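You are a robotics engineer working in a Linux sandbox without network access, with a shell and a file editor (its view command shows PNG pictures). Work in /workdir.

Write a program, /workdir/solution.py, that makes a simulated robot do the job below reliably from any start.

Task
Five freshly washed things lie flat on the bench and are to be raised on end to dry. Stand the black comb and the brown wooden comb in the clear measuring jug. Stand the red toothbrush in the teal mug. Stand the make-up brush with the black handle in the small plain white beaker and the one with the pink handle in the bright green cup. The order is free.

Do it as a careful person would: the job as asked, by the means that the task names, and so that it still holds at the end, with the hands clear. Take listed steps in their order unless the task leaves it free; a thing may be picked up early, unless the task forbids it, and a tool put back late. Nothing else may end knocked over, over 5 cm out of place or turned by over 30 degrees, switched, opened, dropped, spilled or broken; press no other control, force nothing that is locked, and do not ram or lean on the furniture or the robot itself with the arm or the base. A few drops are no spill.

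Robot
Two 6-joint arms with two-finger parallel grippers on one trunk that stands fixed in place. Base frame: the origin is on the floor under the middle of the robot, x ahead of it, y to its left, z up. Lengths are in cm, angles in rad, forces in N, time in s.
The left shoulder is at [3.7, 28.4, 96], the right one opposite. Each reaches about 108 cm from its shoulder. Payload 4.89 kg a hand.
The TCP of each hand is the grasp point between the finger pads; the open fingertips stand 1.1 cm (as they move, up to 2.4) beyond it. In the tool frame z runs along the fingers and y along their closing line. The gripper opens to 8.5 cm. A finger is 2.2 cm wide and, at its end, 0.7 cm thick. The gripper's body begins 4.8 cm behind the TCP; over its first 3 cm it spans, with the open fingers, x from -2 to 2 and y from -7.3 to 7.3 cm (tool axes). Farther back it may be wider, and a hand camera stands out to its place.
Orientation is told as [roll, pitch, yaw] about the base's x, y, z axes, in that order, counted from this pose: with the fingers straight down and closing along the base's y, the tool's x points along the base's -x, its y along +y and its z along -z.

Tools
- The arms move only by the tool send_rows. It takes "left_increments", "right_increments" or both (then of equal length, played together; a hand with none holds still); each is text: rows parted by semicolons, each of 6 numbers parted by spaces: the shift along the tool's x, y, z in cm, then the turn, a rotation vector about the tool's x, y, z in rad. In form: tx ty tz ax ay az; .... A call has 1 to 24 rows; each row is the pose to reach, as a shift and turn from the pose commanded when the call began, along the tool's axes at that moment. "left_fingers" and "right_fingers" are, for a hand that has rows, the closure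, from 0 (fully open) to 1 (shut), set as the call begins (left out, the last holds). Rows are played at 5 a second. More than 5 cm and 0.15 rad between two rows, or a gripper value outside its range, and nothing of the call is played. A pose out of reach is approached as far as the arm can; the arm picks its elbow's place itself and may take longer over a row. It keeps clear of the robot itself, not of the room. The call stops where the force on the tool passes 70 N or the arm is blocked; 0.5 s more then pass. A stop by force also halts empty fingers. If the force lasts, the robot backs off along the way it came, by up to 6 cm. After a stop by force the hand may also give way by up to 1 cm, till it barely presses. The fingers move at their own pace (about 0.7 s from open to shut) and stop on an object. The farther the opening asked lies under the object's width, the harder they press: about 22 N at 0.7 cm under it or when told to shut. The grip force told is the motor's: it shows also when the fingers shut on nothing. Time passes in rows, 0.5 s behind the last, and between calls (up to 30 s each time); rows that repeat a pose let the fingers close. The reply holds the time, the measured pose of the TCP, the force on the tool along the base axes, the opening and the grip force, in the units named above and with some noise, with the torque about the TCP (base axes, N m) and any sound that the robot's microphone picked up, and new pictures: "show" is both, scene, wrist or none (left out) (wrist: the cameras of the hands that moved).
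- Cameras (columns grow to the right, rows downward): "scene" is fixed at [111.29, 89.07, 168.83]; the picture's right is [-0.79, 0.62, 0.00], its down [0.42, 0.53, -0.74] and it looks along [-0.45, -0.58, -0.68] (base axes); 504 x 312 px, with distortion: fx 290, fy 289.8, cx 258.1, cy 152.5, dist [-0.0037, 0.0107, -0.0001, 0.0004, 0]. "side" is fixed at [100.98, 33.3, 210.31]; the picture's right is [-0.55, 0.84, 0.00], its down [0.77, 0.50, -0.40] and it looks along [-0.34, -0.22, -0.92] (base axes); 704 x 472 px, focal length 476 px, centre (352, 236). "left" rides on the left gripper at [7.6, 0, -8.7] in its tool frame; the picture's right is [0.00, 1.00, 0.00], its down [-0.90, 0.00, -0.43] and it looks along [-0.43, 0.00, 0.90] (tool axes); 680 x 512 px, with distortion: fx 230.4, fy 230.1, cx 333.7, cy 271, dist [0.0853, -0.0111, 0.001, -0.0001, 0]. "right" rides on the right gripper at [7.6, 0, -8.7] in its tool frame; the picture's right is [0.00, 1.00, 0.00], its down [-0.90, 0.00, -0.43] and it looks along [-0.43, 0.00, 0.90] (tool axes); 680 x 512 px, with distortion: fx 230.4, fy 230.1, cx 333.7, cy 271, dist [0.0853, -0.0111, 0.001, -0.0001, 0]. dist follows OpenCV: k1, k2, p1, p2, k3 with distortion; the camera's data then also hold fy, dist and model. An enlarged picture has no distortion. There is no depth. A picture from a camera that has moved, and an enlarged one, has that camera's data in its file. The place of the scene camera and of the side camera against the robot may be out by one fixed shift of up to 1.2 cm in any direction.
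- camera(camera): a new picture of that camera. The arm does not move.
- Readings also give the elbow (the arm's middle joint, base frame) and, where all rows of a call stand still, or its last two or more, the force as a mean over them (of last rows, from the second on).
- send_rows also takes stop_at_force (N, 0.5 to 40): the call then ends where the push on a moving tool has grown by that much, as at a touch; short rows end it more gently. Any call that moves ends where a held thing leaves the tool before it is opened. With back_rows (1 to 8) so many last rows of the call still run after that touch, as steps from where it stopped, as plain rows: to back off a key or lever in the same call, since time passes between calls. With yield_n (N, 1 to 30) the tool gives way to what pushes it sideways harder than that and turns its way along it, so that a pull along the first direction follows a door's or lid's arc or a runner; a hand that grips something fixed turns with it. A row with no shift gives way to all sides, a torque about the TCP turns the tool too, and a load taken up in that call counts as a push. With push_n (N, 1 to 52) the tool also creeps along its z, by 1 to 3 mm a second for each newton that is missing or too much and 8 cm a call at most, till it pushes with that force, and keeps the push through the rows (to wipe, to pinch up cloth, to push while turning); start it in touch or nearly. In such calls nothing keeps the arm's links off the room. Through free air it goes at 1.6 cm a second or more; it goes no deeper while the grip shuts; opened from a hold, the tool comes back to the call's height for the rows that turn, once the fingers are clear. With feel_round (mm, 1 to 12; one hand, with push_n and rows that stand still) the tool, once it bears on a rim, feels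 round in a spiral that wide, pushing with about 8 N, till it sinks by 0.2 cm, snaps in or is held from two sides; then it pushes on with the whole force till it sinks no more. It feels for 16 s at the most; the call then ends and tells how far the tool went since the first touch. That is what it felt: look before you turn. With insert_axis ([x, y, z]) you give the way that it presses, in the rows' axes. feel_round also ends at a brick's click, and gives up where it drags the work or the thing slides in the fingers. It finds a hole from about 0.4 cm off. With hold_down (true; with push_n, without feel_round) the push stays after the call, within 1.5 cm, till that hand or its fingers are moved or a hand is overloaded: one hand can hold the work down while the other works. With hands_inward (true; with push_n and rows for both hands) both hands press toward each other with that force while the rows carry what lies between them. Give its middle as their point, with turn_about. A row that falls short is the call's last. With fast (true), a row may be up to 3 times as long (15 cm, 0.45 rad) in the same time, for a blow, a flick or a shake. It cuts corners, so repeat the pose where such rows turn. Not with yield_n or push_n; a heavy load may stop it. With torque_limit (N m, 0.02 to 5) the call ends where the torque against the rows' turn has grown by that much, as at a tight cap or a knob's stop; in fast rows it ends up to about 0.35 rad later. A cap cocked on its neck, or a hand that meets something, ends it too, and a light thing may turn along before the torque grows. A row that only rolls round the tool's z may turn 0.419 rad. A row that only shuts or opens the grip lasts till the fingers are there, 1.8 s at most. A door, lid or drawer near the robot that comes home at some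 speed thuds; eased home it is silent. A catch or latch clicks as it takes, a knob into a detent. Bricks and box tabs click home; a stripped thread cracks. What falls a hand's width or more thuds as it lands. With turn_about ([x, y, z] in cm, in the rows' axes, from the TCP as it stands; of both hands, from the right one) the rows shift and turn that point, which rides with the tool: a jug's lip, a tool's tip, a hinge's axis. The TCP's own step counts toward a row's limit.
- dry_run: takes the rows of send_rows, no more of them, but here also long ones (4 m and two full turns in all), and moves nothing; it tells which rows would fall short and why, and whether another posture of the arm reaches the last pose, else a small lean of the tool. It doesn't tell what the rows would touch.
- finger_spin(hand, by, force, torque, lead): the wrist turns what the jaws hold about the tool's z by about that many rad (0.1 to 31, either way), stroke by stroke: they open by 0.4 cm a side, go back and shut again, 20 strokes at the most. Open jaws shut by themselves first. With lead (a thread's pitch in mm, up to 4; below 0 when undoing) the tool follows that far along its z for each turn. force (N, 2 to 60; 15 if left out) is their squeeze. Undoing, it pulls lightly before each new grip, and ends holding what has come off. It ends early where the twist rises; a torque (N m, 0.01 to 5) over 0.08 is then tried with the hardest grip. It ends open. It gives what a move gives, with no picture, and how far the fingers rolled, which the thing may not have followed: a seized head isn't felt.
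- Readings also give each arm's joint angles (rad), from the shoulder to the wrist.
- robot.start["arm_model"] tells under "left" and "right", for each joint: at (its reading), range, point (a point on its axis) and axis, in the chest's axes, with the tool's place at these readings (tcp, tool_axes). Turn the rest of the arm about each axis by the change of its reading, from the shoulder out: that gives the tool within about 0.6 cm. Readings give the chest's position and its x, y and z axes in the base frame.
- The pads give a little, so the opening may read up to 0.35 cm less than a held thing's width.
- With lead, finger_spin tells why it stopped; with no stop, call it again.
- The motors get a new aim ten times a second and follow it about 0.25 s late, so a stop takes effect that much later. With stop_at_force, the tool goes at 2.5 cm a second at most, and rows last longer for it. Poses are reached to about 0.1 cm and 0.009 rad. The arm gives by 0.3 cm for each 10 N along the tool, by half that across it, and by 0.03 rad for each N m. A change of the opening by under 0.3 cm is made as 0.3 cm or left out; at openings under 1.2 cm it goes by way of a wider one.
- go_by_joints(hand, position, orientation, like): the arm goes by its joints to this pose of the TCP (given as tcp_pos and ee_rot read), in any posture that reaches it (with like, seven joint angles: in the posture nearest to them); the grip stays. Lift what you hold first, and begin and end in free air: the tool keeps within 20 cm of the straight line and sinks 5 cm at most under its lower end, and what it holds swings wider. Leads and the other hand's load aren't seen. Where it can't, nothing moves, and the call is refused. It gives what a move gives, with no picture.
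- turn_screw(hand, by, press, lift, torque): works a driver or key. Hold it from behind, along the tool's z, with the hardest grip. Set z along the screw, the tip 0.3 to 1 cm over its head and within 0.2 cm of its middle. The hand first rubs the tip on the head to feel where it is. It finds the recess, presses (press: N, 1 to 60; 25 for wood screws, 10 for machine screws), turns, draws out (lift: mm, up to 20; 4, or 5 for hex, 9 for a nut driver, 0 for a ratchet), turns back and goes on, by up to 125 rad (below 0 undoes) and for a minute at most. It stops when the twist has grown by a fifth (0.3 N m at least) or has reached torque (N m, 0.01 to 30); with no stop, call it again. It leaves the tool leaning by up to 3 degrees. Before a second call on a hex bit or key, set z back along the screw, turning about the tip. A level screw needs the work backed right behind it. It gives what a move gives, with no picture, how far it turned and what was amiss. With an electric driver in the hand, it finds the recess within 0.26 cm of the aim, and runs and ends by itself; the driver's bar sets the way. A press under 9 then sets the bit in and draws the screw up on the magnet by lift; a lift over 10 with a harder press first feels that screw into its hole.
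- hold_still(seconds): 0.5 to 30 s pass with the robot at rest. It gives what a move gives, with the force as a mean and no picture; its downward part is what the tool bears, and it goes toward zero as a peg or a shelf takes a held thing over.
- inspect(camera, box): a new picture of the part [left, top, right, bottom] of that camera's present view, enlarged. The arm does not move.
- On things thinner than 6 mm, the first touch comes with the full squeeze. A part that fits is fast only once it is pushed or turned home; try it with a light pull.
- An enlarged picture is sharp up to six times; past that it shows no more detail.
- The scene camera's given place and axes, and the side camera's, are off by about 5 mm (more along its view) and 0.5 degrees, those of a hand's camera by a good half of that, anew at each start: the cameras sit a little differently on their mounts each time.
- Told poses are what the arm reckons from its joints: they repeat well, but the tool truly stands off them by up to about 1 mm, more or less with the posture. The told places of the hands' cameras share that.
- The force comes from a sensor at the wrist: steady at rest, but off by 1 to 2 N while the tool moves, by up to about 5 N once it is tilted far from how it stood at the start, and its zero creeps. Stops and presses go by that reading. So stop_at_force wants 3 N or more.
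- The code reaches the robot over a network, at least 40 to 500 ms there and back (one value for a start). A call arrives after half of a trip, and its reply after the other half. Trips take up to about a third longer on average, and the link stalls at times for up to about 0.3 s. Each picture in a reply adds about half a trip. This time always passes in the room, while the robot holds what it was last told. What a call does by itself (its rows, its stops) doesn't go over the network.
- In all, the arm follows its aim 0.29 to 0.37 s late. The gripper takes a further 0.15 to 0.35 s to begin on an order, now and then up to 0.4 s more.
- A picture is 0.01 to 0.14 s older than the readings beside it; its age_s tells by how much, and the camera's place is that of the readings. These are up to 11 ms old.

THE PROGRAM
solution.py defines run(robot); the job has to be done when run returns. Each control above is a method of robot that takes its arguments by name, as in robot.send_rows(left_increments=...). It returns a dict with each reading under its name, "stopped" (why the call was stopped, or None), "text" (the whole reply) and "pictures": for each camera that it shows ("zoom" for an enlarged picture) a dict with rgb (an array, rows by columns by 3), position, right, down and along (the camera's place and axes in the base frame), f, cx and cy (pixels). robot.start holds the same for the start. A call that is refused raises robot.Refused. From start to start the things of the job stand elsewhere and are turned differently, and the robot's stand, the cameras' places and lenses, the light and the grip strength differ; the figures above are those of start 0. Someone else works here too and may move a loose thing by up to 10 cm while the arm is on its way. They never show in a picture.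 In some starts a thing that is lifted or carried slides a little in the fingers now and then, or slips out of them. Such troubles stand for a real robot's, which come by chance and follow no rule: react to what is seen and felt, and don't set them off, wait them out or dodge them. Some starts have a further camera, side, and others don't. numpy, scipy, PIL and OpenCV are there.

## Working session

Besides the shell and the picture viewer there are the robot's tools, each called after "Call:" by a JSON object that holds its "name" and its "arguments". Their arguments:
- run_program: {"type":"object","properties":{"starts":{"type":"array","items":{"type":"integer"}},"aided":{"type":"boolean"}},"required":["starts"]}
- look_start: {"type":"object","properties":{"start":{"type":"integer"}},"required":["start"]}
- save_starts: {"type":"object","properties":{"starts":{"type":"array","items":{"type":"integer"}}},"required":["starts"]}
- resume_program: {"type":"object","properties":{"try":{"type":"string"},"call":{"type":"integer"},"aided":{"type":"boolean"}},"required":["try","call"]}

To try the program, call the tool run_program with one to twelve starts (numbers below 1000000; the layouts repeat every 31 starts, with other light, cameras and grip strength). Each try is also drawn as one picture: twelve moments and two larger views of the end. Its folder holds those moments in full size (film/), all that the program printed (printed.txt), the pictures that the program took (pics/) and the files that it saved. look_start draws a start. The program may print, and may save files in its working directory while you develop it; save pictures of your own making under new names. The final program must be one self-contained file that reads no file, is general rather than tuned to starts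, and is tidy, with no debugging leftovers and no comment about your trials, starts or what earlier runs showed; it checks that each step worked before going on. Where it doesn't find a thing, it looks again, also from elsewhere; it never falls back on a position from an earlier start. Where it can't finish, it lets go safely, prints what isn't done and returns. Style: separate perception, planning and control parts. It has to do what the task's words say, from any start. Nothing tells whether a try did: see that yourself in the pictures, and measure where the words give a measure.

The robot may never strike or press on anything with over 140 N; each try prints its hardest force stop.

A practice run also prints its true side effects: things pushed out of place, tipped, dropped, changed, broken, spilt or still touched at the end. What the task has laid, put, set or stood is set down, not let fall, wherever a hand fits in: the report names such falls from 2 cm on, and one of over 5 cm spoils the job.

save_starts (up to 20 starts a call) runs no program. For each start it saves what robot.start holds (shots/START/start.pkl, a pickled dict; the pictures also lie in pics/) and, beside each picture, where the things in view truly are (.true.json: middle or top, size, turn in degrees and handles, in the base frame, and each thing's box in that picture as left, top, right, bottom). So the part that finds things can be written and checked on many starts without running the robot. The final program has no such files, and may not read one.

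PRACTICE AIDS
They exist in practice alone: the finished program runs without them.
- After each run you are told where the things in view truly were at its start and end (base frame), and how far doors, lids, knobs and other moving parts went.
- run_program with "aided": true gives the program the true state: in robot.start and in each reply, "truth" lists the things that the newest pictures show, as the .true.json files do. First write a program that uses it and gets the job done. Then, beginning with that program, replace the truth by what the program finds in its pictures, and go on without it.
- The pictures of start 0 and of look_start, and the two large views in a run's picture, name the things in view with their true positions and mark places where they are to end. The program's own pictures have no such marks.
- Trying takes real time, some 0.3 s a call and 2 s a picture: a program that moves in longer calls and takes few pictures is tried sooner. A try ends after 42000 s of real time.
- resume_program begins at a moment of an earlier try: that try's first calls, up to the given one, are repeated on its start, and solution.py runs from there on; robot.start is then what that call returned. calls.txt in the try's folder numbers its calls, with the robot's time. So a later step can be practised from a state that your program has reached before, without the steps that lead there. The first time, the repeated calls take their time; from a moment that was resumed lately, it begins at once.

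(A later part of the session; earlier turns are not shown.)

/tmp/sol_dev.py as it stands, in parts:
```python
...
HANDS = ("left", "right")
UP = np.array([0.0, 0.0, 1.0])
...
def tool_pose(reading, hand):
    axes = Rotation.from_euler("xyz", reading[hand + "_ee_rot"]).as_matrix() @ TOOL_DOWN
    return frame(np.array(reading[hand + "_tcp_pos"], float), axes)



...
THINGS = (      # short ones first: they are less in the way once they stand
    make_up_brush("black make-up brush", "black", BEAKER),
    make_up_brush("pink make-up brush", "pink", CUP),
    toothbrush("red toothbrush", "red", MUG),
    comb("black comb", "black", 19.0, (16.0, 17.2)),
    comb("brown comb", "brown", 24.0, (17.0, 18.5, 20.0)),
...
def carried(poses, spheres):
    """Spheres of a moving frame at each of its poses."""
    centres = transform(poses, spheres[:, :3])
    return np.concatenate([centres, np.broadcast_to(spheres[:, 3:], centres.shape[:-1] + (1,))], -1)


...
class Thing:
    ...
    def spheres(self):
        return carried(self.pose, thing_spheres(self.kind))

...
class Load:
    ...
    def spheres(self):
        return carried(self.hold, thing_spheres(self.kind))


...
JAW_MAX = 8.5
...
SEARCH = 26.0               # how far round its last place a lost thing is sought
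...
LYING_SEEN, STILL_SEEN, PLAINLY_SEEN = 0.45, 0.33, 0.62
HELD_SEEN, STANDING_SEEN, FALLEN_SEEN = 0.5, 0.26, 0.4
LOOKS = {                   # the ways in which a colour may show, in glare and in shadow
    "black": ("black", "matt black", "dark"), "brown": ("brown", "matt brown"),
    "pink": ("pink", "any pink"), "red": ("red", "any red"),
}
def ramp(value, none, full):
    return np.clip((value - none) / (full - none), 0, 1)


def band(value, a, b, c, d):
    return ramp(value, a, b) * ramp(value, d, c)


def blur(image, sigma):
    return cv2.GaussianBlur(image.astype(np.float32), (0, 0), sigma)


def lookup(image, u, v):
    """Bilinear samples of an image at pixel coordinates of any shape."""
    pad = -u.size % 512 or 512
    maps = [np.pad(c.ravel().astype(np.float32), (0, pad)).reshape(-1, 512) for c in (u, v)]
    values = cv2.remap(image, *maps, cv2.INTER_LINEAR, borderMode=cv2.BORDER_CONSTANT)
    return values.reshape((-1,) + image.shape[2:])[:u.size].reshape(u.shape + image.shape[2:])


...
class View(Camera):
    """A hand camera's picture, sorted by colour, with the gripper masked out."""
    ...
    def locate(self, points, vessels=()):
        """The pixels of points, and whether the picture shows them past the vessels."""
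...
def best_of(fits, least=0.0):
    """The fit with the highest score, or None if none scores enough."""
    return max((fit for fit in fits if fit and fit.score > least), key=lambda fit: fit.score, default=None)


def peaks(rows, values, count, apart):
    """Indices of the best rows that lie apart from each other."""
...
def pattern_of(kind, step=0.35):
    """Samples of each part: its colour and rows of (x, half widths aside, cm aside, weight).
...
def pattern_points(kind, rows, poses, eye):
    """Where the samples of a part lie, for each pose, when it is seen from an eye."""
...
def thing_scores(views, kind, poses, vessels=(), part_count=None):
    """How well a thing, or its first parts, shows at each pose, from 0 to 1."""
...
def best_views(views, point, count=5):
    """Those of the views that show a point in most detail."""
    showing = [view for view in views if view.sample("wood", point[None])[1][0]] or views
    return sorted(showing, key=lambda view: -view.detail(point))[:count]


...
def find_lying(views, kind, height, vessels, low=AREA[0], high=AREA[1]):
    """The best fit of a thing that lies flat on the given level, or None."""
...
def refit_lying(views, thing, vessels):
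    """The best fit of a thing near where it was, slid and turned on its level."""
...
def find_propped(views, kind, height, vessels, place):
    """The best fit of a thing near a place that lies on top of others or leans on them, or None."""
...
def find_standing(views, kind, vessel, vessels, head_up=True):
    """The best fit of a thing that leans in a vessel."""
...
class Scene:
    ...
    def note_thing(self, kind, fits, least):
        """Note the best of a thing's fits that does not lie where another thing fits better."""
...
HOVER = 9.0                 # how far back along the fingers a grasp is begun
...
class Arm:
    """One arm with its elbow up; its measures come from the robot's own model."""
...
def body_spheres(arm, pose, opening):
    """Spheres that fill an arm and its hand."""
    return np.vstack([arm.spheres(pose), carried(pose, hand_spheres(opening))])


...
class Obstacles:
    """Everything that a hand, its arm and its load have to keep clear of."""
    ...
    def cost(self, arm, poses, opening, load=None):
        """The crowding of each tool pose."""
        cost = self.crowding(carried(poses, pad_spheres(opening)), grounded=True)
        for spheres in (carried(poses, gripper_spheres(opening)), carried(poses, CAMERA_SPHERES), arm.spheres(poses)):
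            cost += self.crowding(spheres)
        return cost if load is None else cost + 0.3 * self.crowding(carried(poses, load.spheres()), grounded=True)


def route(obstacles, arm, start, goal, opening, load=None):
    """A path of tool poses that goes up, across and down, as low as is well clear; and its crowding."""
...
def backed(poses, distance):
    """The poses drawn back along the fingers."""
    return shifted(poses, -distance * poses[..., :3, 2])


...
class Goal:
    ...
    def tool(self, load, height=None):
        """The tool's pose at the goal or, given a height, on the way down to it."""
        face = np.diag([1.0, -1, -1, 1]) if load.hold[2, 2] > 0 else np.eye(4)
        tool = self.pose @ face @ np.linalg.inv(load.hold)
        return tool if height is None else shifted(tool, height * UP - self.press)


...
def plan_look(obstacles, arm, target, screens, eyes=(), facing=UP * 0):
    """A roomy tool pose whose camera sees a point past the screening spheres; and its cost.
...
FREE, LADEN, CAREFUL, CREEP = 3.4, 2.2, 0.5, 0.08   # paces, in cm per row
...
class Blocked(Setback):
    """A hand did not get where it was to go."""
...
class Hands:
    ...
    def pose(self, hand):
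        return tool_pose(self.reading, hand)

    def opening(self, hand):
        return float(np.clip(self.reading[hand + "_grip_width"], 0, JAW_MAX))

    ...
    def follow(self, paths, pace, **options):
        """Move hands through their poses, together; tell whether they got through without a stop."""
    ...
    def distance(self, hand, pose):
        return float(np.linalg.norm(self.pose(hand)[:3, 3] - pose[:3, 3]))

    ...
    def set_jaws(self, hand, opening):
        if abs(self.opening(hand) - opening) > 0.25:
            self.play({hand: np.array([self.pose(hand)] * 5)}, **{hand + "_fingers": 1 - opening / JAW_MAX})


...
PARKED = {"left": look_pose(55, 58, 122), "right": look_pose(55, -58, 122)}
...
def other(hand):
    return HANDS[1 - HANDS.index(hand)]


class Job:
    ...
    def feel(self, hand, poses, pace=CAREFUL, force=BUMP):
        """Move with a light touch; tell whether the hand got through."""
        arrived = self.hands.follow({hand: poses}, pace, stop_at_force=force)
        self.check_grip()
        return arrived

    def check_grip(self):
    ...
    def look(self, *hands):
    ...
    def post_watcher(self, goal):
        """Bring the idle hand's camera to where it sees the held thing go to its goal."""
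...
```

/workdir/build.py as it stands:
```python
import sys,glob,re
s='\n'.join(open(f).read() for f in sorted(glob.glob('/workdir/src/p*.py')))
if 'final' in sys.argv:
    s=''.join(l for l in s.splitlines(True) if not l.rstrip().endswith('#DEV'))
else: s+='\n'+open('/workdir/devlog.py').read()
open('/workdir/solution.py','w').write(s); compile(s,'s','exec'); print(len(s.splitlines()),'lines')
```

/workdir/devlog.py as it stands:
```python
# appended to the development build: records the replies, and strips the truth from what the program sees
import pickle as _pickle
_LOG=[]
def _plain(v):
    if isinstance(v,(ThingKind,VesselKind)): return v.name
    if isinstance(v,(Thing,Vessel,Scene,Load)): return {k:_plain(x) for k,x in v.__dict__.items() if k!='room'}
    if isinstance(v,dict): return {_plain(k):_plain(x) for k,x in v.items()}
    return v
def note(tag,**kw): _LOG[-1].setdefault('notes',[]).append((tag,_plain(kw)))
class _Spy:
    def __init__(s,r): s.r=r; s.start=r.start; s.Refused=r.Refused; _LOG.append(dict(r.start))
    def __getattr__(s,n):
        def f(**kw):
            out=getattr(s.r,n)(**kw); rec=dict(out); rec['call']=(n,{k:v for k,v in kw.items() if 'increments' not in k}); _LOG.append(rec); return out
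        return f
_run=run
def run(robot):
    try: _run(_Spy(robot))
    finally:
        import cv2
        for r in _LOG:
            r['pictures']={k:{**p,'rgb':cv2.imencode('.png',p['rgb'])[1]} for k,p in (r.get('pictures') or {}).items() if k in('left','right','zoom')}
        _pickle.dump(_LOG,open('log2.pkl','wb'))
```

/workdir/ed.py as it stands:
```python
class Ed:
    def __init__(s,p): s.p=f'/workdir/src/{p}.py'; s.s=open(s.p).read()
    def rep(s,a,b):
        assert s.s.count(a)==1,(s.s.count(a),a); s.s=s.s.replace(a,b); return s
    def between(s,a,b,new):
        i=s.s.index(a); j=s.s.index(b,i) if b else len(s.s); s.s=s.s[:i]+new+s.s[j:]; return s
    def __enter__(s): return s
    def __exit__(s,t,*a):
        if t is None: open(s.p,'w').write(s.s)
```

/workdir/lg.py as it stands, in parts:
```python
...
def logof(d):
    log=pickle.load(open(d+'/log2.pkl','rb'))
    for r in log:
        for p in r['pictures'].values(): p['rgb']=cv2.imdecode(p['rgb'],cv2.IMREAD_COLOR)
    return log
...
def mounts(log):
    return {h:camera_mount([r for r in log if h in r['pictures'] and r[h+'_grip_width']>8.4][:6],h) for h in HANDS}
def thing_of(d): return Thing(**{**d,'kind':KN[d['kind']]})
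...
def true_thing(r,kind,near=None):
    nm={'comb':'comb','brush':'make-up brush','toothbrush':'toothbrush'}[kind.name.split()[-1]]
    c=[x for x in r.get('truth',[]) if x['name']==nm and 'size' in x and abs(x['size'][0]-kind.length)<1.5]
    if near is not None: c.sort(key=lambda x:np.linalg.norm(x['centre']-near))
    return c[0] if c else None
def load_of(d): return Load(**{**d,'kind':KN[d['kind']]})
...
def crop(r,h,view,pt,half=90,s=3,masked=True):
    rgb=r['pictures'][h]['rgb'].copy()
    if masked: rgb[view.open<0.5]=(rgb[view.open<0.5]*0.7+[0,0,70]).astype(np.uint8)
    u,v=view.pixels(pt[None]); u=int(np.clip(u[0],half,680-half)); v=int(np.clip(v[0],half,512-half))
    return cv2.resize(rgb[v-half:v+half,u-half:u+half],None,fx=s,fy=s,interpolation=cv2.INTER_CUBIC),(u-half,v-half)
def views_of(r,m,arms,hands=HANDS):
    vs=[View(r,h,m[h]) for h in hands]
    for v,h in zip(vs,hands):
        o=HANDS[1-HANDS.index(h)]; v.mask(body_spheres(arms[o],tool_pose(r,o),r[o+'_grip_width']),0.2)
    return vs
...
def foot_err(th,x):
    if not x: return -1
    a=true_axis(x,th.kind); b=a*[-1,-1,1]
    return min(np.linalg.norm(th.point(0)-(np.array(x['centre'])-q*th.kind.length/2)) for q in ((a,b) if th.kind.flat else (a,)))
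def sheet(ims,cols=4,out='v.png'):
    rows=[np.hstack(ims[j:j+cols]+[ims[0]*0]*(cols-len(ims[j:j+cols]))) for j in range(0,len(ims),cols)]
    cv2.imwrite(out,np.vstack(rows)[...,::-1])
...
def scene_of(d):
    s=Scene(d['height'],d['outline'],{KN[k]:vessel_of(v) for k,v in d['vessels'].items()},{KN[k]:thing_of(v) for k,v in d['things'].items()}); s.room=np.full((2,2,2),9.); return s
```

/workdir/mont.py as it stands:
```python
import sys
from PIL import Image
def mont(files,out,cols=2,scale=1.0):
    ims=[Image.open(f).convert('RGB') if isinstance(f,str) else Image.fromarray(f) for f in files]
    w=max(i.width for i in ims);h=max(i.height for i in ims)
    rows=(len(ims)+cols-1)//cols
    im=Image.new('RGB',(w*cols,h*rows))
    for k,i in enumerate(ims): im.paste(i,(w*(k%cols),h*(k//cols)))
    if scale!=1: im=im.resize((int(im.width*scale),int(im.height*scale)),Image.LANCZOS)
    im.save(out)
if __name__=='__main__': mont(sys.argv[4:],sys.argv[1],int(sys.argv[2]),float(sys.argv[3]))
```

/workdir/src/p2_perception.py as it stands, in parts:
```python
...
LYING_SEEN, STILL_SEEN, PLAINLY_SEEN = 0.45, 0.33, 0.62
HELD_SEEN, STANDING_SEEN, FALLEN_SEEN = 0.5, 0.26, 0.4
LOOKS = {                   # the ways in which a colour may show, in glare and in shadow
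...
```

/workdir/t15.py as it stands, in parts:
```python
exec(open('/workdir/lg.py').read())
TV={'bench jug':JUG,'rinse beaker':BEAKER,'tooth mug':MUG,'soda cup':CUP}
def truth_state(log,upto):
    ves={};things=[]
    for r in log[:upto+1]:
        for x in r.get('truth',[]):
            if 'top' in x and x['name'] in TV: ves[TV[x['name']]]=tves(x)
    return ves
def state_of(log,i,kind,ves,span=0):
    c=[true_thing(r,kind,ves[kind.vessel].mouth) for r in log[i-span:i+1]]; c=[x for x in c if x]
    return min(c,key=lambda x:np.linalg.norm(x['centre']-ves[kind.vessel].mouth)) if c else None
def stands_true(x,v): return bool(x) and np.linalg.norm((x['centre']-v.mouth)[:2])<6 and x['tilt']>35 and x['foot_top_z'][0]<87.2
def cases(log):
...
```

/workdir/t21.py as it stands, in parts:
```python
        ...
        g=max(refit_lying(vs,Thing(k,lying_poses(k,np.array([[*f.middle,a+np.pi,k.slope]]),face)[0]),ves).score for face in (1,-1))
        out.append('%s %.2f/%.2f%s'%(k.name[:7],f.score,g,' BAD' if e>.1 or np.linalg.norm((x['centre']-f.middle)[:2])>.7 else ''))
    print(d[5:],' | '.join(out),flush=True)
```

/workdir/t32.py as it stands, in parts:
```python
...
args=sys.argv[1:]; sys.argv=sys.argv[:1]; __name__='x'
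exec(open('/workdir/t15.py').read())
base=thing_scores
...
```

View /workdir/v.png

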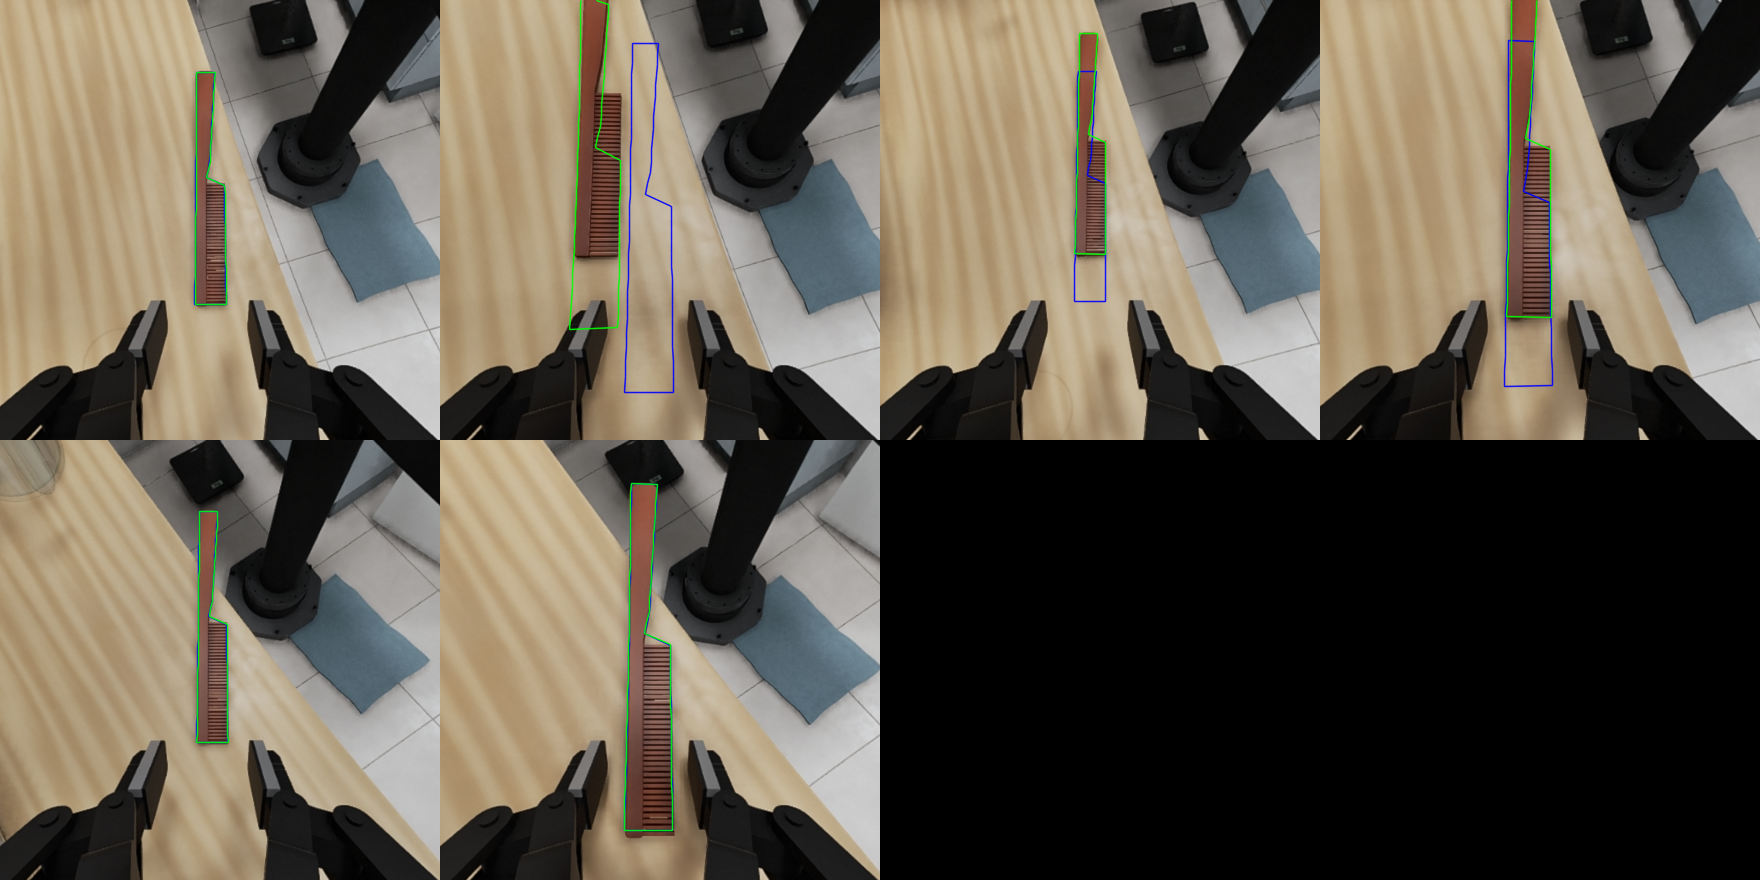

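```bash
cd /workdir; cat > t36.py <<'E'
import sys
args=sys.argv[1:]; sys.argv=sys.argv[:1]; __name__='x'
exec(open('/workdir/t15.py').read())
k=[k for k in THINGS if k.name.startswith(args[0])][0]; ims=[]
for d in args[1:]:
    log=logof(d); m=mounts(log); sw=[i for i,r in enumerate(log) if any(t=='sweep' for t,n in r.get('notes',[]))][-5:]
    rs=[(log[j],h) for j in sw for h in HANDS]; vs=[View(r,h,m[h]) for r,h in rs]; ves=truth_state(log,sw[-1]); V=list(ves.values())
    f=find_standing(vs,k,ves[k.vessel],V); print(d,round(f.score,2))
    for v in best_views(vs,ves[k.vessel].mouth):
        r,h=rs[vs.index(v)]; im,off=crop(r,h,v,ves[k.vessel].mouth+2*UP,55,3); ims.append(im)
        o=[]
        for c,rows in pattern_of(k):
            px,seen=v.locate(pattern_points(k,rows,f.pose[None],v.eye),V); sides=np.c_[np.maximum(rows[:,3],0),np.maximum(-rows[:,3],0)]
            val=max((((lookup(v.layers[l],*px)*seen)@sides/(seen@sides+1e-3))@[1,-1])[0] for l in LOOKS.get(c,[c])); o.append('%.2f/%.2f'%(val,(seen@sides[:,0])[0]))
        print('  ',o,round(thing_scores([v],k,f.pose[None],V)[0],2))
sheet(ims,5)
E
python3 t36.py pink runs/012_start66 runs/012_start73 runs/012_start72
```

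```text
runs/012_start66 0.21
   ['0.03/1.00', '0.48/1.00', '0.58/1.00'] 0.17
   ['0.22/1.00', '0.56/1.00', '0.64/1.00'] 0.37
   ['0.01/0.35', '0.17/1.00', '0.59/1.00'] 0.12
   ['0.30/0.64', '0.54/1.00', '0.60/1.00'] 0.42
   ['0.00/0.00', '0.00/0.00', '0.00/0.00'] 0.0
runs/012_start73 0.28
   ['0.02/1.00', '0.33/1.00', '0.50/1.00'] 0.13
   ['0.19/1.00', '0.36/1.00', '0.61/1.00'] 0.3
   ['0.29/0.68', '0.56/1.00', '0.60/1.00'] 0.42
runs/012_start72 0.3
   ['0.18/1.00', '0.39/1.00', '0.56/1.00'] 0.3
   ['0.00/0.54', '0.14/1.00', '0.55/1.00'] 0.08
   ['0.19/1.00', '0.54/1.00', '0.58/1.00'] 0.33
   ['0.34/0.73', '0.38/1.00', '0.70/1.00'] 0.42
   ['0.50/0.30', '0.32/1.00', '0.34/0.11'] 0.39
```

View /workdir/v.png

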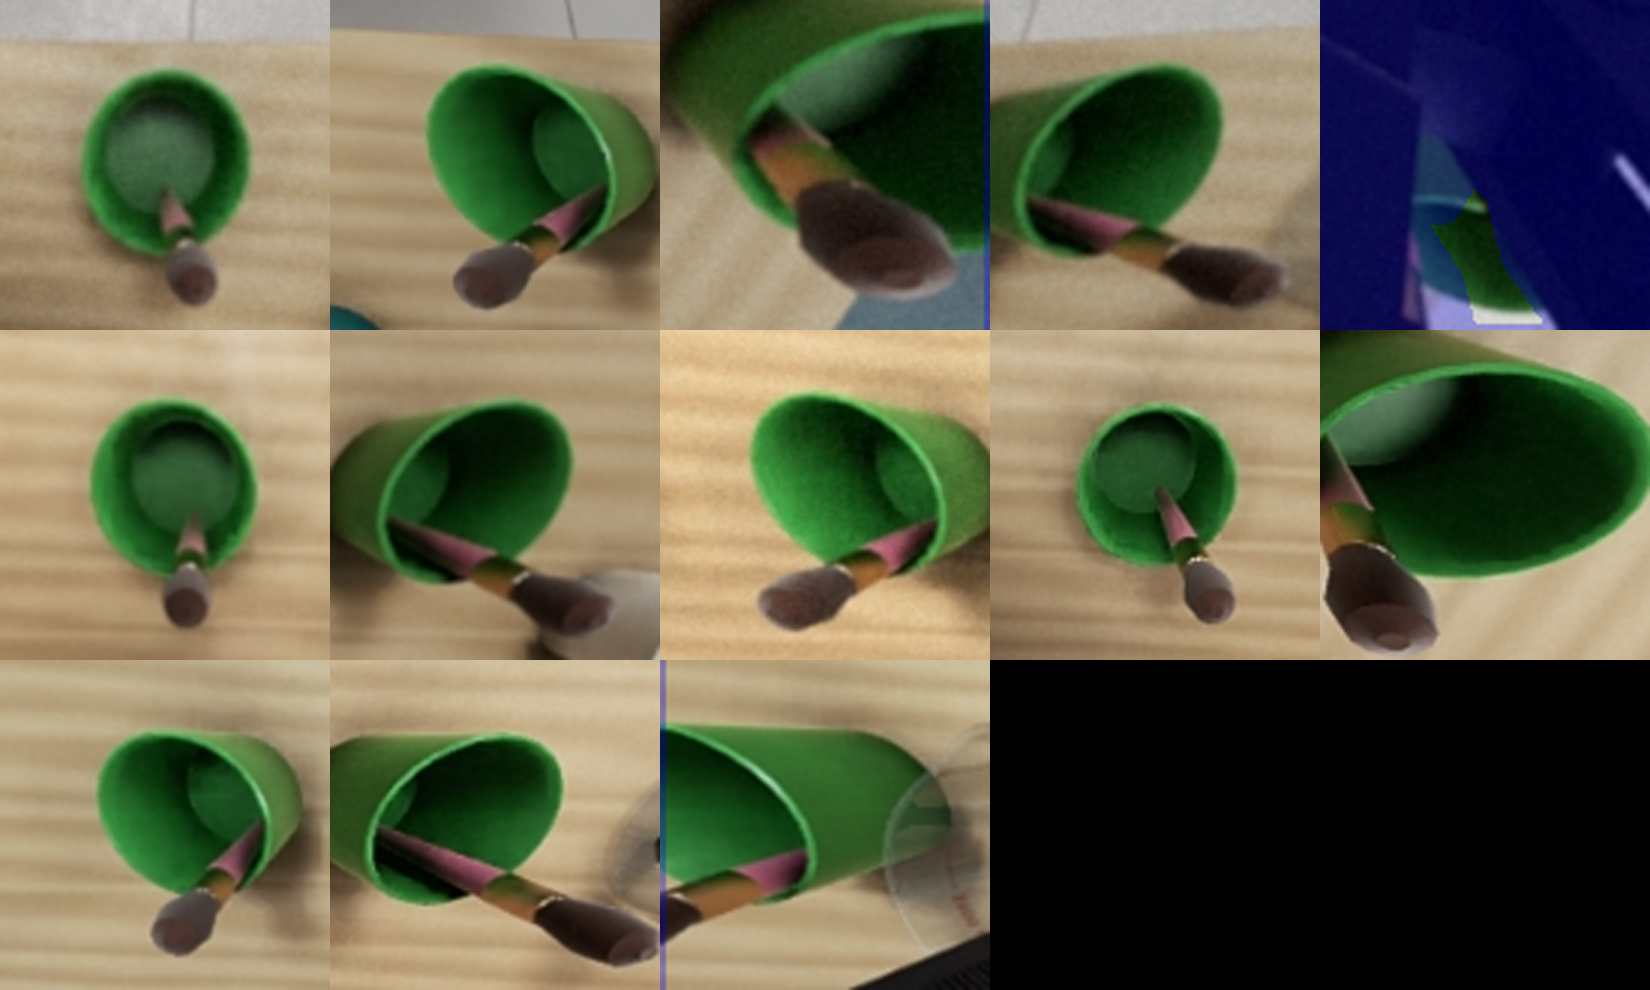

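```bash
cd /workdir; cat > e10.py <<'E'
from ed import Ed
with Ed('p2_perception') as e:
    e.rep('"pink": ("pink", "any pink"),','"pink": ("pink", "any pink", "pink in green"),')
    e.rep('''    layers["bristle"] =''','''    layers["pink in green"] = band(a, -0.35, -0.15, 0.5, 0.65) * band(b, -0.7, -0.55, -0.15, -0.05) \\
        * ramp(blur(layers["green"], 8), 0.1, 0.3)
    layers["bristle"] =''')
    e.rep('''        return np.mean([thing_scores([view], kind, poses(rows), vessels) for view in views], 0)
''','''        each = np.sort([thing_scores([view], kind, poses(rows), vessels) for view in views], 0)
        return each[len(views) // 3:].mean(0)       # one of several views may be screened
''')
    e.rep('''        self.note_thing(kind, [flat, find_propped(views, kind, self.height, vessels, place), *fits], FALLEN_SEEN)
''','''        if not self.note_thing(kind, [flat, find_propped(views, kind, self.height, vessels, place), *fits], FALLEN_SEEN):
            self.note_thing(kind, [self.in_its_vessel(views, kind)], STANDING_SEEN)
''')
    e.rep('''        standing = find_standing(views, kind, self.vessels[kind.vessel], vessels) if kind.vessel in self.vessels else None
''','''        standing = self.in_its_vessel(views, kind)
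''')
    e.rep('''    def seek_thing(self, views, kind):''','''    def in_its_vessel(self, views, kind):
        """The best fit of a thing that stands where it is meant to, or None."""
        vessel = self.vessels.get(kind.vessel)
        return vessel and find_standing(views, kind, vessel, self.vessels.values())

    def seek_thing(self, views, kind):''')
    e.rep('''    def seek_fallen(''','''    def seek_near(self, views, thing):
        """Note where near views show a lying thing: about where it was, unless it shows better elsewhere."""
        vessels, middle = self.vessels.values(), thing.middle[:2]
        same = refit_lying(views, thing, vessels)
        moved = find_lying(views, thing.kind, self.height, vessels, middle - SEARCH, middle + SEARCH)
        fits = best_of([same], STILL_SEEN), best_of([moved], max(PLAINLY_SEEN, same.score + 0.05))
        return self.note_thing(thing.kind, fits, 0)

    def seek_fallen(''')
with Ed('p3_planning') as e:
    e.rep('''HOPELESS = 40.0 ''','''ROOMY, CRAMPED = 2.0, 9.0   # the crowding of a way that is well clear, and of one that is not taken
HOPELESS = 40.0 ''')
    e.rep('''    def cost(self, arm, poses, opening, load=None):
        """The crowding of each tool pose."""''','''    def cost(self, arm, poses, opening, load=None, load_weight=1.0):
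        """The crowding of each tool pose."""''')
    e.rep("cost + 0.3 * self.crowding(","cost + load_weight * self.crowding(")
    e.rep("obstacles.cost(arm, down, load.width, load).max(0)","obstacles.cost(arm, down, load.width, load, 0.3).max(0)")
    e.rep('''def plan_look(obstacles, arm, target, screens, eyes=(), facing=UP * 0):
    """A roomy tool pose whose camera sees a point past the screening spheres; and its cost.

    It keeps away from eyes that have looked already, and looks along the line of facing if it can.
    """''','''def plan_looks(obstacles, arm, target, screens, eyes=(), facing=UP * 0):
    """A few roomy tool poses, each after its cost, whose camera sees a point past the screening spheres.

    They keep away from eyes that have looked already, and look along the line of facing if they can.
    """''')
    e.rep("    return poses[np.argmin(cost)], cost.min()","    return [(cost[i], poses[i]) for i in peaks(eye[good], -cost, 5, 8.0) if cost[i] < HOPELESS]")
with Ed('p5_job') as e:
    e.between("    def obstacles(self, hand, more=()):","    def feel(",'''    def load_of(self, hand):
        return self.load if self.load and self.load.hand == hand else None

    def bulk(self, hand, pose):
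        """Spheres that fill an arm, its hand and its load at a pose."""
        body, load = body_spheres(self.arms[hand], pose, self.hands.opening(hand)), self.load_of(hand)
        return np.vstack([body, carried(pose, load.spheres())]) if load else body

    def obstacles(self, hand, others=()):
        """What a hand has to keep clear of; the other hand counts where it is and at the given poses."""
        poses = [self.hands.pose(other(hand)), *others]
        return Obstacles(self.scene, None, [self.bulk(other(hand), pose) + [0, 0, 0, 3.0] for pose in poses])

    def way(self, hand, goal):
        """A hand's path to a goal, and its crowding."""
        hands = self.hands
        return route(self.obstacles(hand), self.arms[hand], hands.pose(hand), goal, hands.opening(hand), self.load_of(hand))

    def travel(self, hand, goal, limit=CRAMPED):
        if self.hands.distance(hand, goal) < 0.3 and np.allclose(self.hands.pose(hand)[:3, :3], goal[:3, :3], atol=0.02):
            return
        path, crowding = self.way(hand, goal)
        if crowding > 2: print('  crowded way', hand, round(crowding, 1), limit)  #DEV
        if crowding > limit:
            raise Blocked(f"the {hand} hand has no clear way")
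        arrived = self.hands.follow({hand: path}, LADEN if self.load_of(hand) else FREE)
        self.check_grip()
        if not arrived:
            print('  held up', hand, self.hands.reading['stopped'], [l[:150] for l in self.hands.reading['text'].split('\\n') if 'short' in l])  #DEV
            raise Blocked(f"the {hand} hand was held up on its way")

    def go_looking(self, options):
        """Bring a hand to the cheapest of the (cost, pose, hand) options that it has a roomy way to; give that hand."""
        for _, pose, hand in sorted(options, key=lambda option: option[0]):
            with suppress(Blocked):
                self.hands.set_jaws(hand, JAW_MAX)
                self.travel(hand, pose, ROOMY)
                return hand
        return None

''')
    e.between("            options = {hand: plan_look(","        return views\n\n    def sweep",'''            hand = self.go_looking([(*look, hand) for hand in hands for look in plan_looks(
                self.obstacles(hand), self.arms[hand], place, self.body(other(hand)), eyes)])
            views += self.look(hand) if hand else []
''')
    e.between("        vessels = scene.vessels.values()\n        fits = [best_of([refit_lying","        if not seen:","        seen = scene.seek_near(views, thing)\n")
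    e.between("        load, watcher = self.load, other(self.load.hand)","    def hold_is_steady",'''        hand, watcher = self.load.hand, other(self.load.hand)
        over, there = goal.tool(self.load, goal.entry), goal.tool(self.load)
        poses = [*self.way(hand, over)[0][::3], over, there, backed(there, HOVER)]
        screens = np.vstack([body_spheres(self.arms[hand], pose, self.load.width) for pose in poses[-3:]])
        target = goal.pose[:3, 3] + (goal.entry - 1) * UP
        looks = plan_looks(self.obstacles(watcher, poses), self.arms[watcher], target, screens, facing=over[:3, 1])
        if not looks or looks[0][0] > 10: print('  watcher', looks and round(looks[0][0], 1))  #DEV
        self.go_looking([(*look, watcher) for look in looks])

''')
    e.rep('''            over = goal.tool(self.load, goal.entry)
            self.travel(hand, over)
            views = self.look(*HANDS)
''','''            over = goal.tool(self.load, goal.entry)
            try:
                self.travel(hand, over, ROOMY)
            except Blocked:
                self.travel(other(hand), PARKED[other(hand)])
                self.travel(hand, over)
                self.post_watcher(goal)
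            views = self.look(*HANDS)
''')
    e.rep("        standing = find_standing(self.look(*HANDS), kind, scene.vessels[kind.vessel], scene.vessels.values())\n","        standing = scene.in_its_vessel(self.look(*HANDS), kind)\n")
E
python3 e10.py && python3 build.py
cat > t32.py <<'E'
import sys
args=sys.argv[1:]; sys.argv=sys.argv[:1]; __name__='x'
exec(open('/workdir/t15.py').read())
o=[]
for d in args:
    log=logof(d); nsv=0
    for tag,i,span,vs,kinds in cases(log):
        ves=truth_state(log,i); nsv+=tag=='sv'
        if tag=='sv' and nsv>1 and i<len(log)-8: continue
        for k in kinds:
            x=state_of(log,i,k,ves,span); st=stands_true(x,ves[k.vessel]); f=find_standing(vs,k,ves[k.vessel],list(ves.values()))
            o.append((tag=='cl',st,f.score if f else 0,np.linalg.norm(f.middle-x['centre']) if st and f else 0,THINGS.index(k)))
o=np.array(o,float)
for j,k in enumerate(THINGS):
  print(k.name,end=' ')
  for cl in(1,0):
    q=o[(o[:,0]==cl)&(o[:,4]==j)]; s=q[q[:,1]==1]; e=q[q[:,1]==0]
    print('| close' if cl else '| survey',np.sort(s[:,2])[[0,1,len(s)//2]].round(2),'err',s[:,3].max().round(1),'false',np.sort(e[:,2])[-2:].round(2),end=' ')
  print()
E
cat > t37.py <<'E'
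exec(open('/workdir/lg.py').read())
res=[]
for d in sys.argv[1:]:
    log=logof(d); m=mounts(log); arms={h:Arm(log[0],h) for h in HANDS}
    for i,r in enumerate(log):
      for t,n in r.get('notes',[]):
        if t=='look' and len(n['hands'])==1 and not n['load'] and r[n['hands'][0]+'_grip_width']<8:
            h=n['hands'][0]; s=scene_of(n['scene']); T=tool_pose(r,h); tip=T[:3,3]+T[:3,2]*(T[2,3]-86)/-T[2,2]
            th=min(s.things.values(),key=lambda q:np.linalg.norm(q.spheres()[:,:3]-tip,axis=1).min()); t0=time.time()
            f=s.seek_near(views_of(r,m,arms,(h,)),th); x=true_thing(r,th.kind,th.middle); e=foot_err(f,x) if f else 9
            res.append((THINGS.index(th.kind),f.score if f else 0,e,time.time()-t0))
            if e>0.9 or f.score<.5: print(d[5:],i,th.kind.name,f and round(f.score,2),round(e,1))
res=np.array(res)
for j,k in enumerate(THINGS): q=res[res[:,0]==j]; print(k.name,len(q),np.percentile(q[:,1],[0,10,50]).round(2),np.percentile(q[:,2],[50,90,100]).round(1),q[:,3].mean().round(1))
E
python3 t32.py runs/01[012]_* > a.txt 2>&1 & python3 t37.py runs/01[012]_* > b.txt 2>&1; wait; cat a.txt b.txt
```

```text
1912 lines
black make-up brush | close [0.53 0.58 0.61] err 0.5 false [] | survey [0.45 0.45 0.54] err 0.8 false [0.21 0.25] 
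pink make-up brush | close [0.49 0.56 0.63] err 0.5 false [] | survey [0.4  0.43 0.57] err 0.5 false [0.09 0.1 ] 
red toothbrush | close [0.37 0.37 0.57] err 0.4 false [] | survey [0.46 0.53 0.65] err 0.4 false [0.03 0.04] 
black comb | close [0.45 0.49 0.57] err 0.5 false [] | survey [0.35 0.37 0.47] err 8.1 false [0.11 0.13] 
brown comb | close [0.37 0.43 0.51] err 0.9 false [] | survey [0.52 0.57 0.65] err 0.5 false [0.03 0.06] 
010_start5 14 black make-up brush 0.84 0.9
010_start5 17 black make-up brush 0.75 0.9
010_start5 41 pink make-up brush 0.95 0.9
010_start5 44 pink make-up brush 0.86 0.9
010_start6 14 black make-up brush 0.89 1.2
010_start6 17 black make-up brush 0.85 1.2
010_start6 41 pink make-up brush 0.9 1.0
010_start6 44 pink make-up brush 0.88 1.0
010_start9 14 black make-up brush 0.7 1.2
010_start9 17 black make-up brush 0.58 1.4
010_start9 35 black make-up brush 0.84 0.9
010_start9 38 black make-up brush 0.81 0.9
011_start16 14 black make-up brush 0.91 0.9
011_start16 17 black make-up brush 0.79 0.9
011_start16 41 pink make-up brush 0.91 0.9
011_start16 44 pink make-up brush 0.84 0.9
011_start20 14 black make-up brush 0.88 0.9
011_start20 17 black make-up brush 0.84 0.9
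011_start20 37 black make-up brush 0.81 1.0
011_start20 40 black make-up brush 0.83 1.0
011_start22 45 black make-up brush 0.87 0.9
011_start22 48 black make-up brush 0.84 0.9
011_start22 93 pink make-up brush 0.95 0.9
011_start22 96 pink make-up brush 0.87 0.9
012_start64 14 black make-up brush 0.82 1.2
012_start64 17 black make-up brush 0.8 1.2
012_start64 44 pink make-up brush 0.89 0.9
012_start65 15 black make-up brush 0.81 1.2
012_start65 18 black make-up brush 0.74 1.2
012_start66 14 black make-up brush 0.81 0.9
012_start66 17 black make-up brush 0.8 0.9
012_start66 41 pink make-up brush 0.91 1.0
012_start66 44 pink make-up brush 0.87 1.0
012_start66 126 brown comb 0.73 4.5
012_start69 14 black make-up brush 0.86 0.9
012_start69 17 black make-up brush 0.75 0.9
012_start70 15 black make-up brush 0.87 1.2
012_start70 18 black make-up brush 0.87 1.2
012_start70 43 pink make-up brush 0.95 0.9
012_start70 46 pink make-up brush 0.88 0.9
012_start72 14 black make-up brush 0.8 1.2
012_start72 17 black make-up brush 0.78 1.2
012_start72 42 pink make-up brush 0.96 0.9
012_start72 45 pink make-up brush 0.87 0.9
012_start73 14 black make-up brush 0.83 1.2
012_start73 17 black make-up brush 0.79 1.2
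012_start73 41 pink make-up brush 0.95 0.9
012_start73 44 pink make-up brush 0.85 0.9
black make-up brush 38 [0.58 0.75 0.83] [0.9 1.2 1.4] 0.5
pink make-up brush 30 [0.84 0.85 0.89] [0.9 1.  1. ] 0.3
red toothbrush 40 [0.84 0.91 0.97] [0.3 0.5 0.7] 0.3
black comb 34 [0.8  0.82 0.97] [0.1 0.3 0.3] 1.3
brown comb 36 [0.73 0.93 0.96] [0.2 0.4 4.5] 0.5
```

```bash
cd /workdir; sed -i 's/HELD_SEEN, STANDING_SEEN, FALLEN_SEEN = 0.5, 0.26, 0.4/HELD_SEEN, STANDING_SEEN, FALLEN_SEEN = 0.5, 0.3, 0.42/' src/p2_perception.py; python3 build.py
python3 - <<'E'
exec(open('/workdir/lg.py').read())
log=logof('runs/012_start70')
for i in (18,46):
    r=log[i]; s=scene_of(r['notes'][0][1]['scene']); th=s.things[THINGS[i>20]]; x=true_thing(r,th.kind,th.middle); print(x, th.middle.round(2), np.degrees(np.arctan2(th.pose[1,0],th.pose[0,0])).round(1))
E
```

```text
1912 lines
{'name': 'make-up brush', 'centre': [86.3, -6.0, 87.0], 'size': [14.8, 2.2, 2.2], 'yaw': -86.0, 'tilt': 9, 'foot_top_z': [85.7, 88.4]} [86.41 -6.18 87.15] -85.7
{'name': 'make-up brush', 'centre': [91.2, -6.0, 87.0], 'size': [14.8, 2.2, 2.2], 'yaw': -95.0, 'tilt': 9, 'foot_top_z': [85.7, 88.4]} [91.19 -6.12 86.92] -94.1
```

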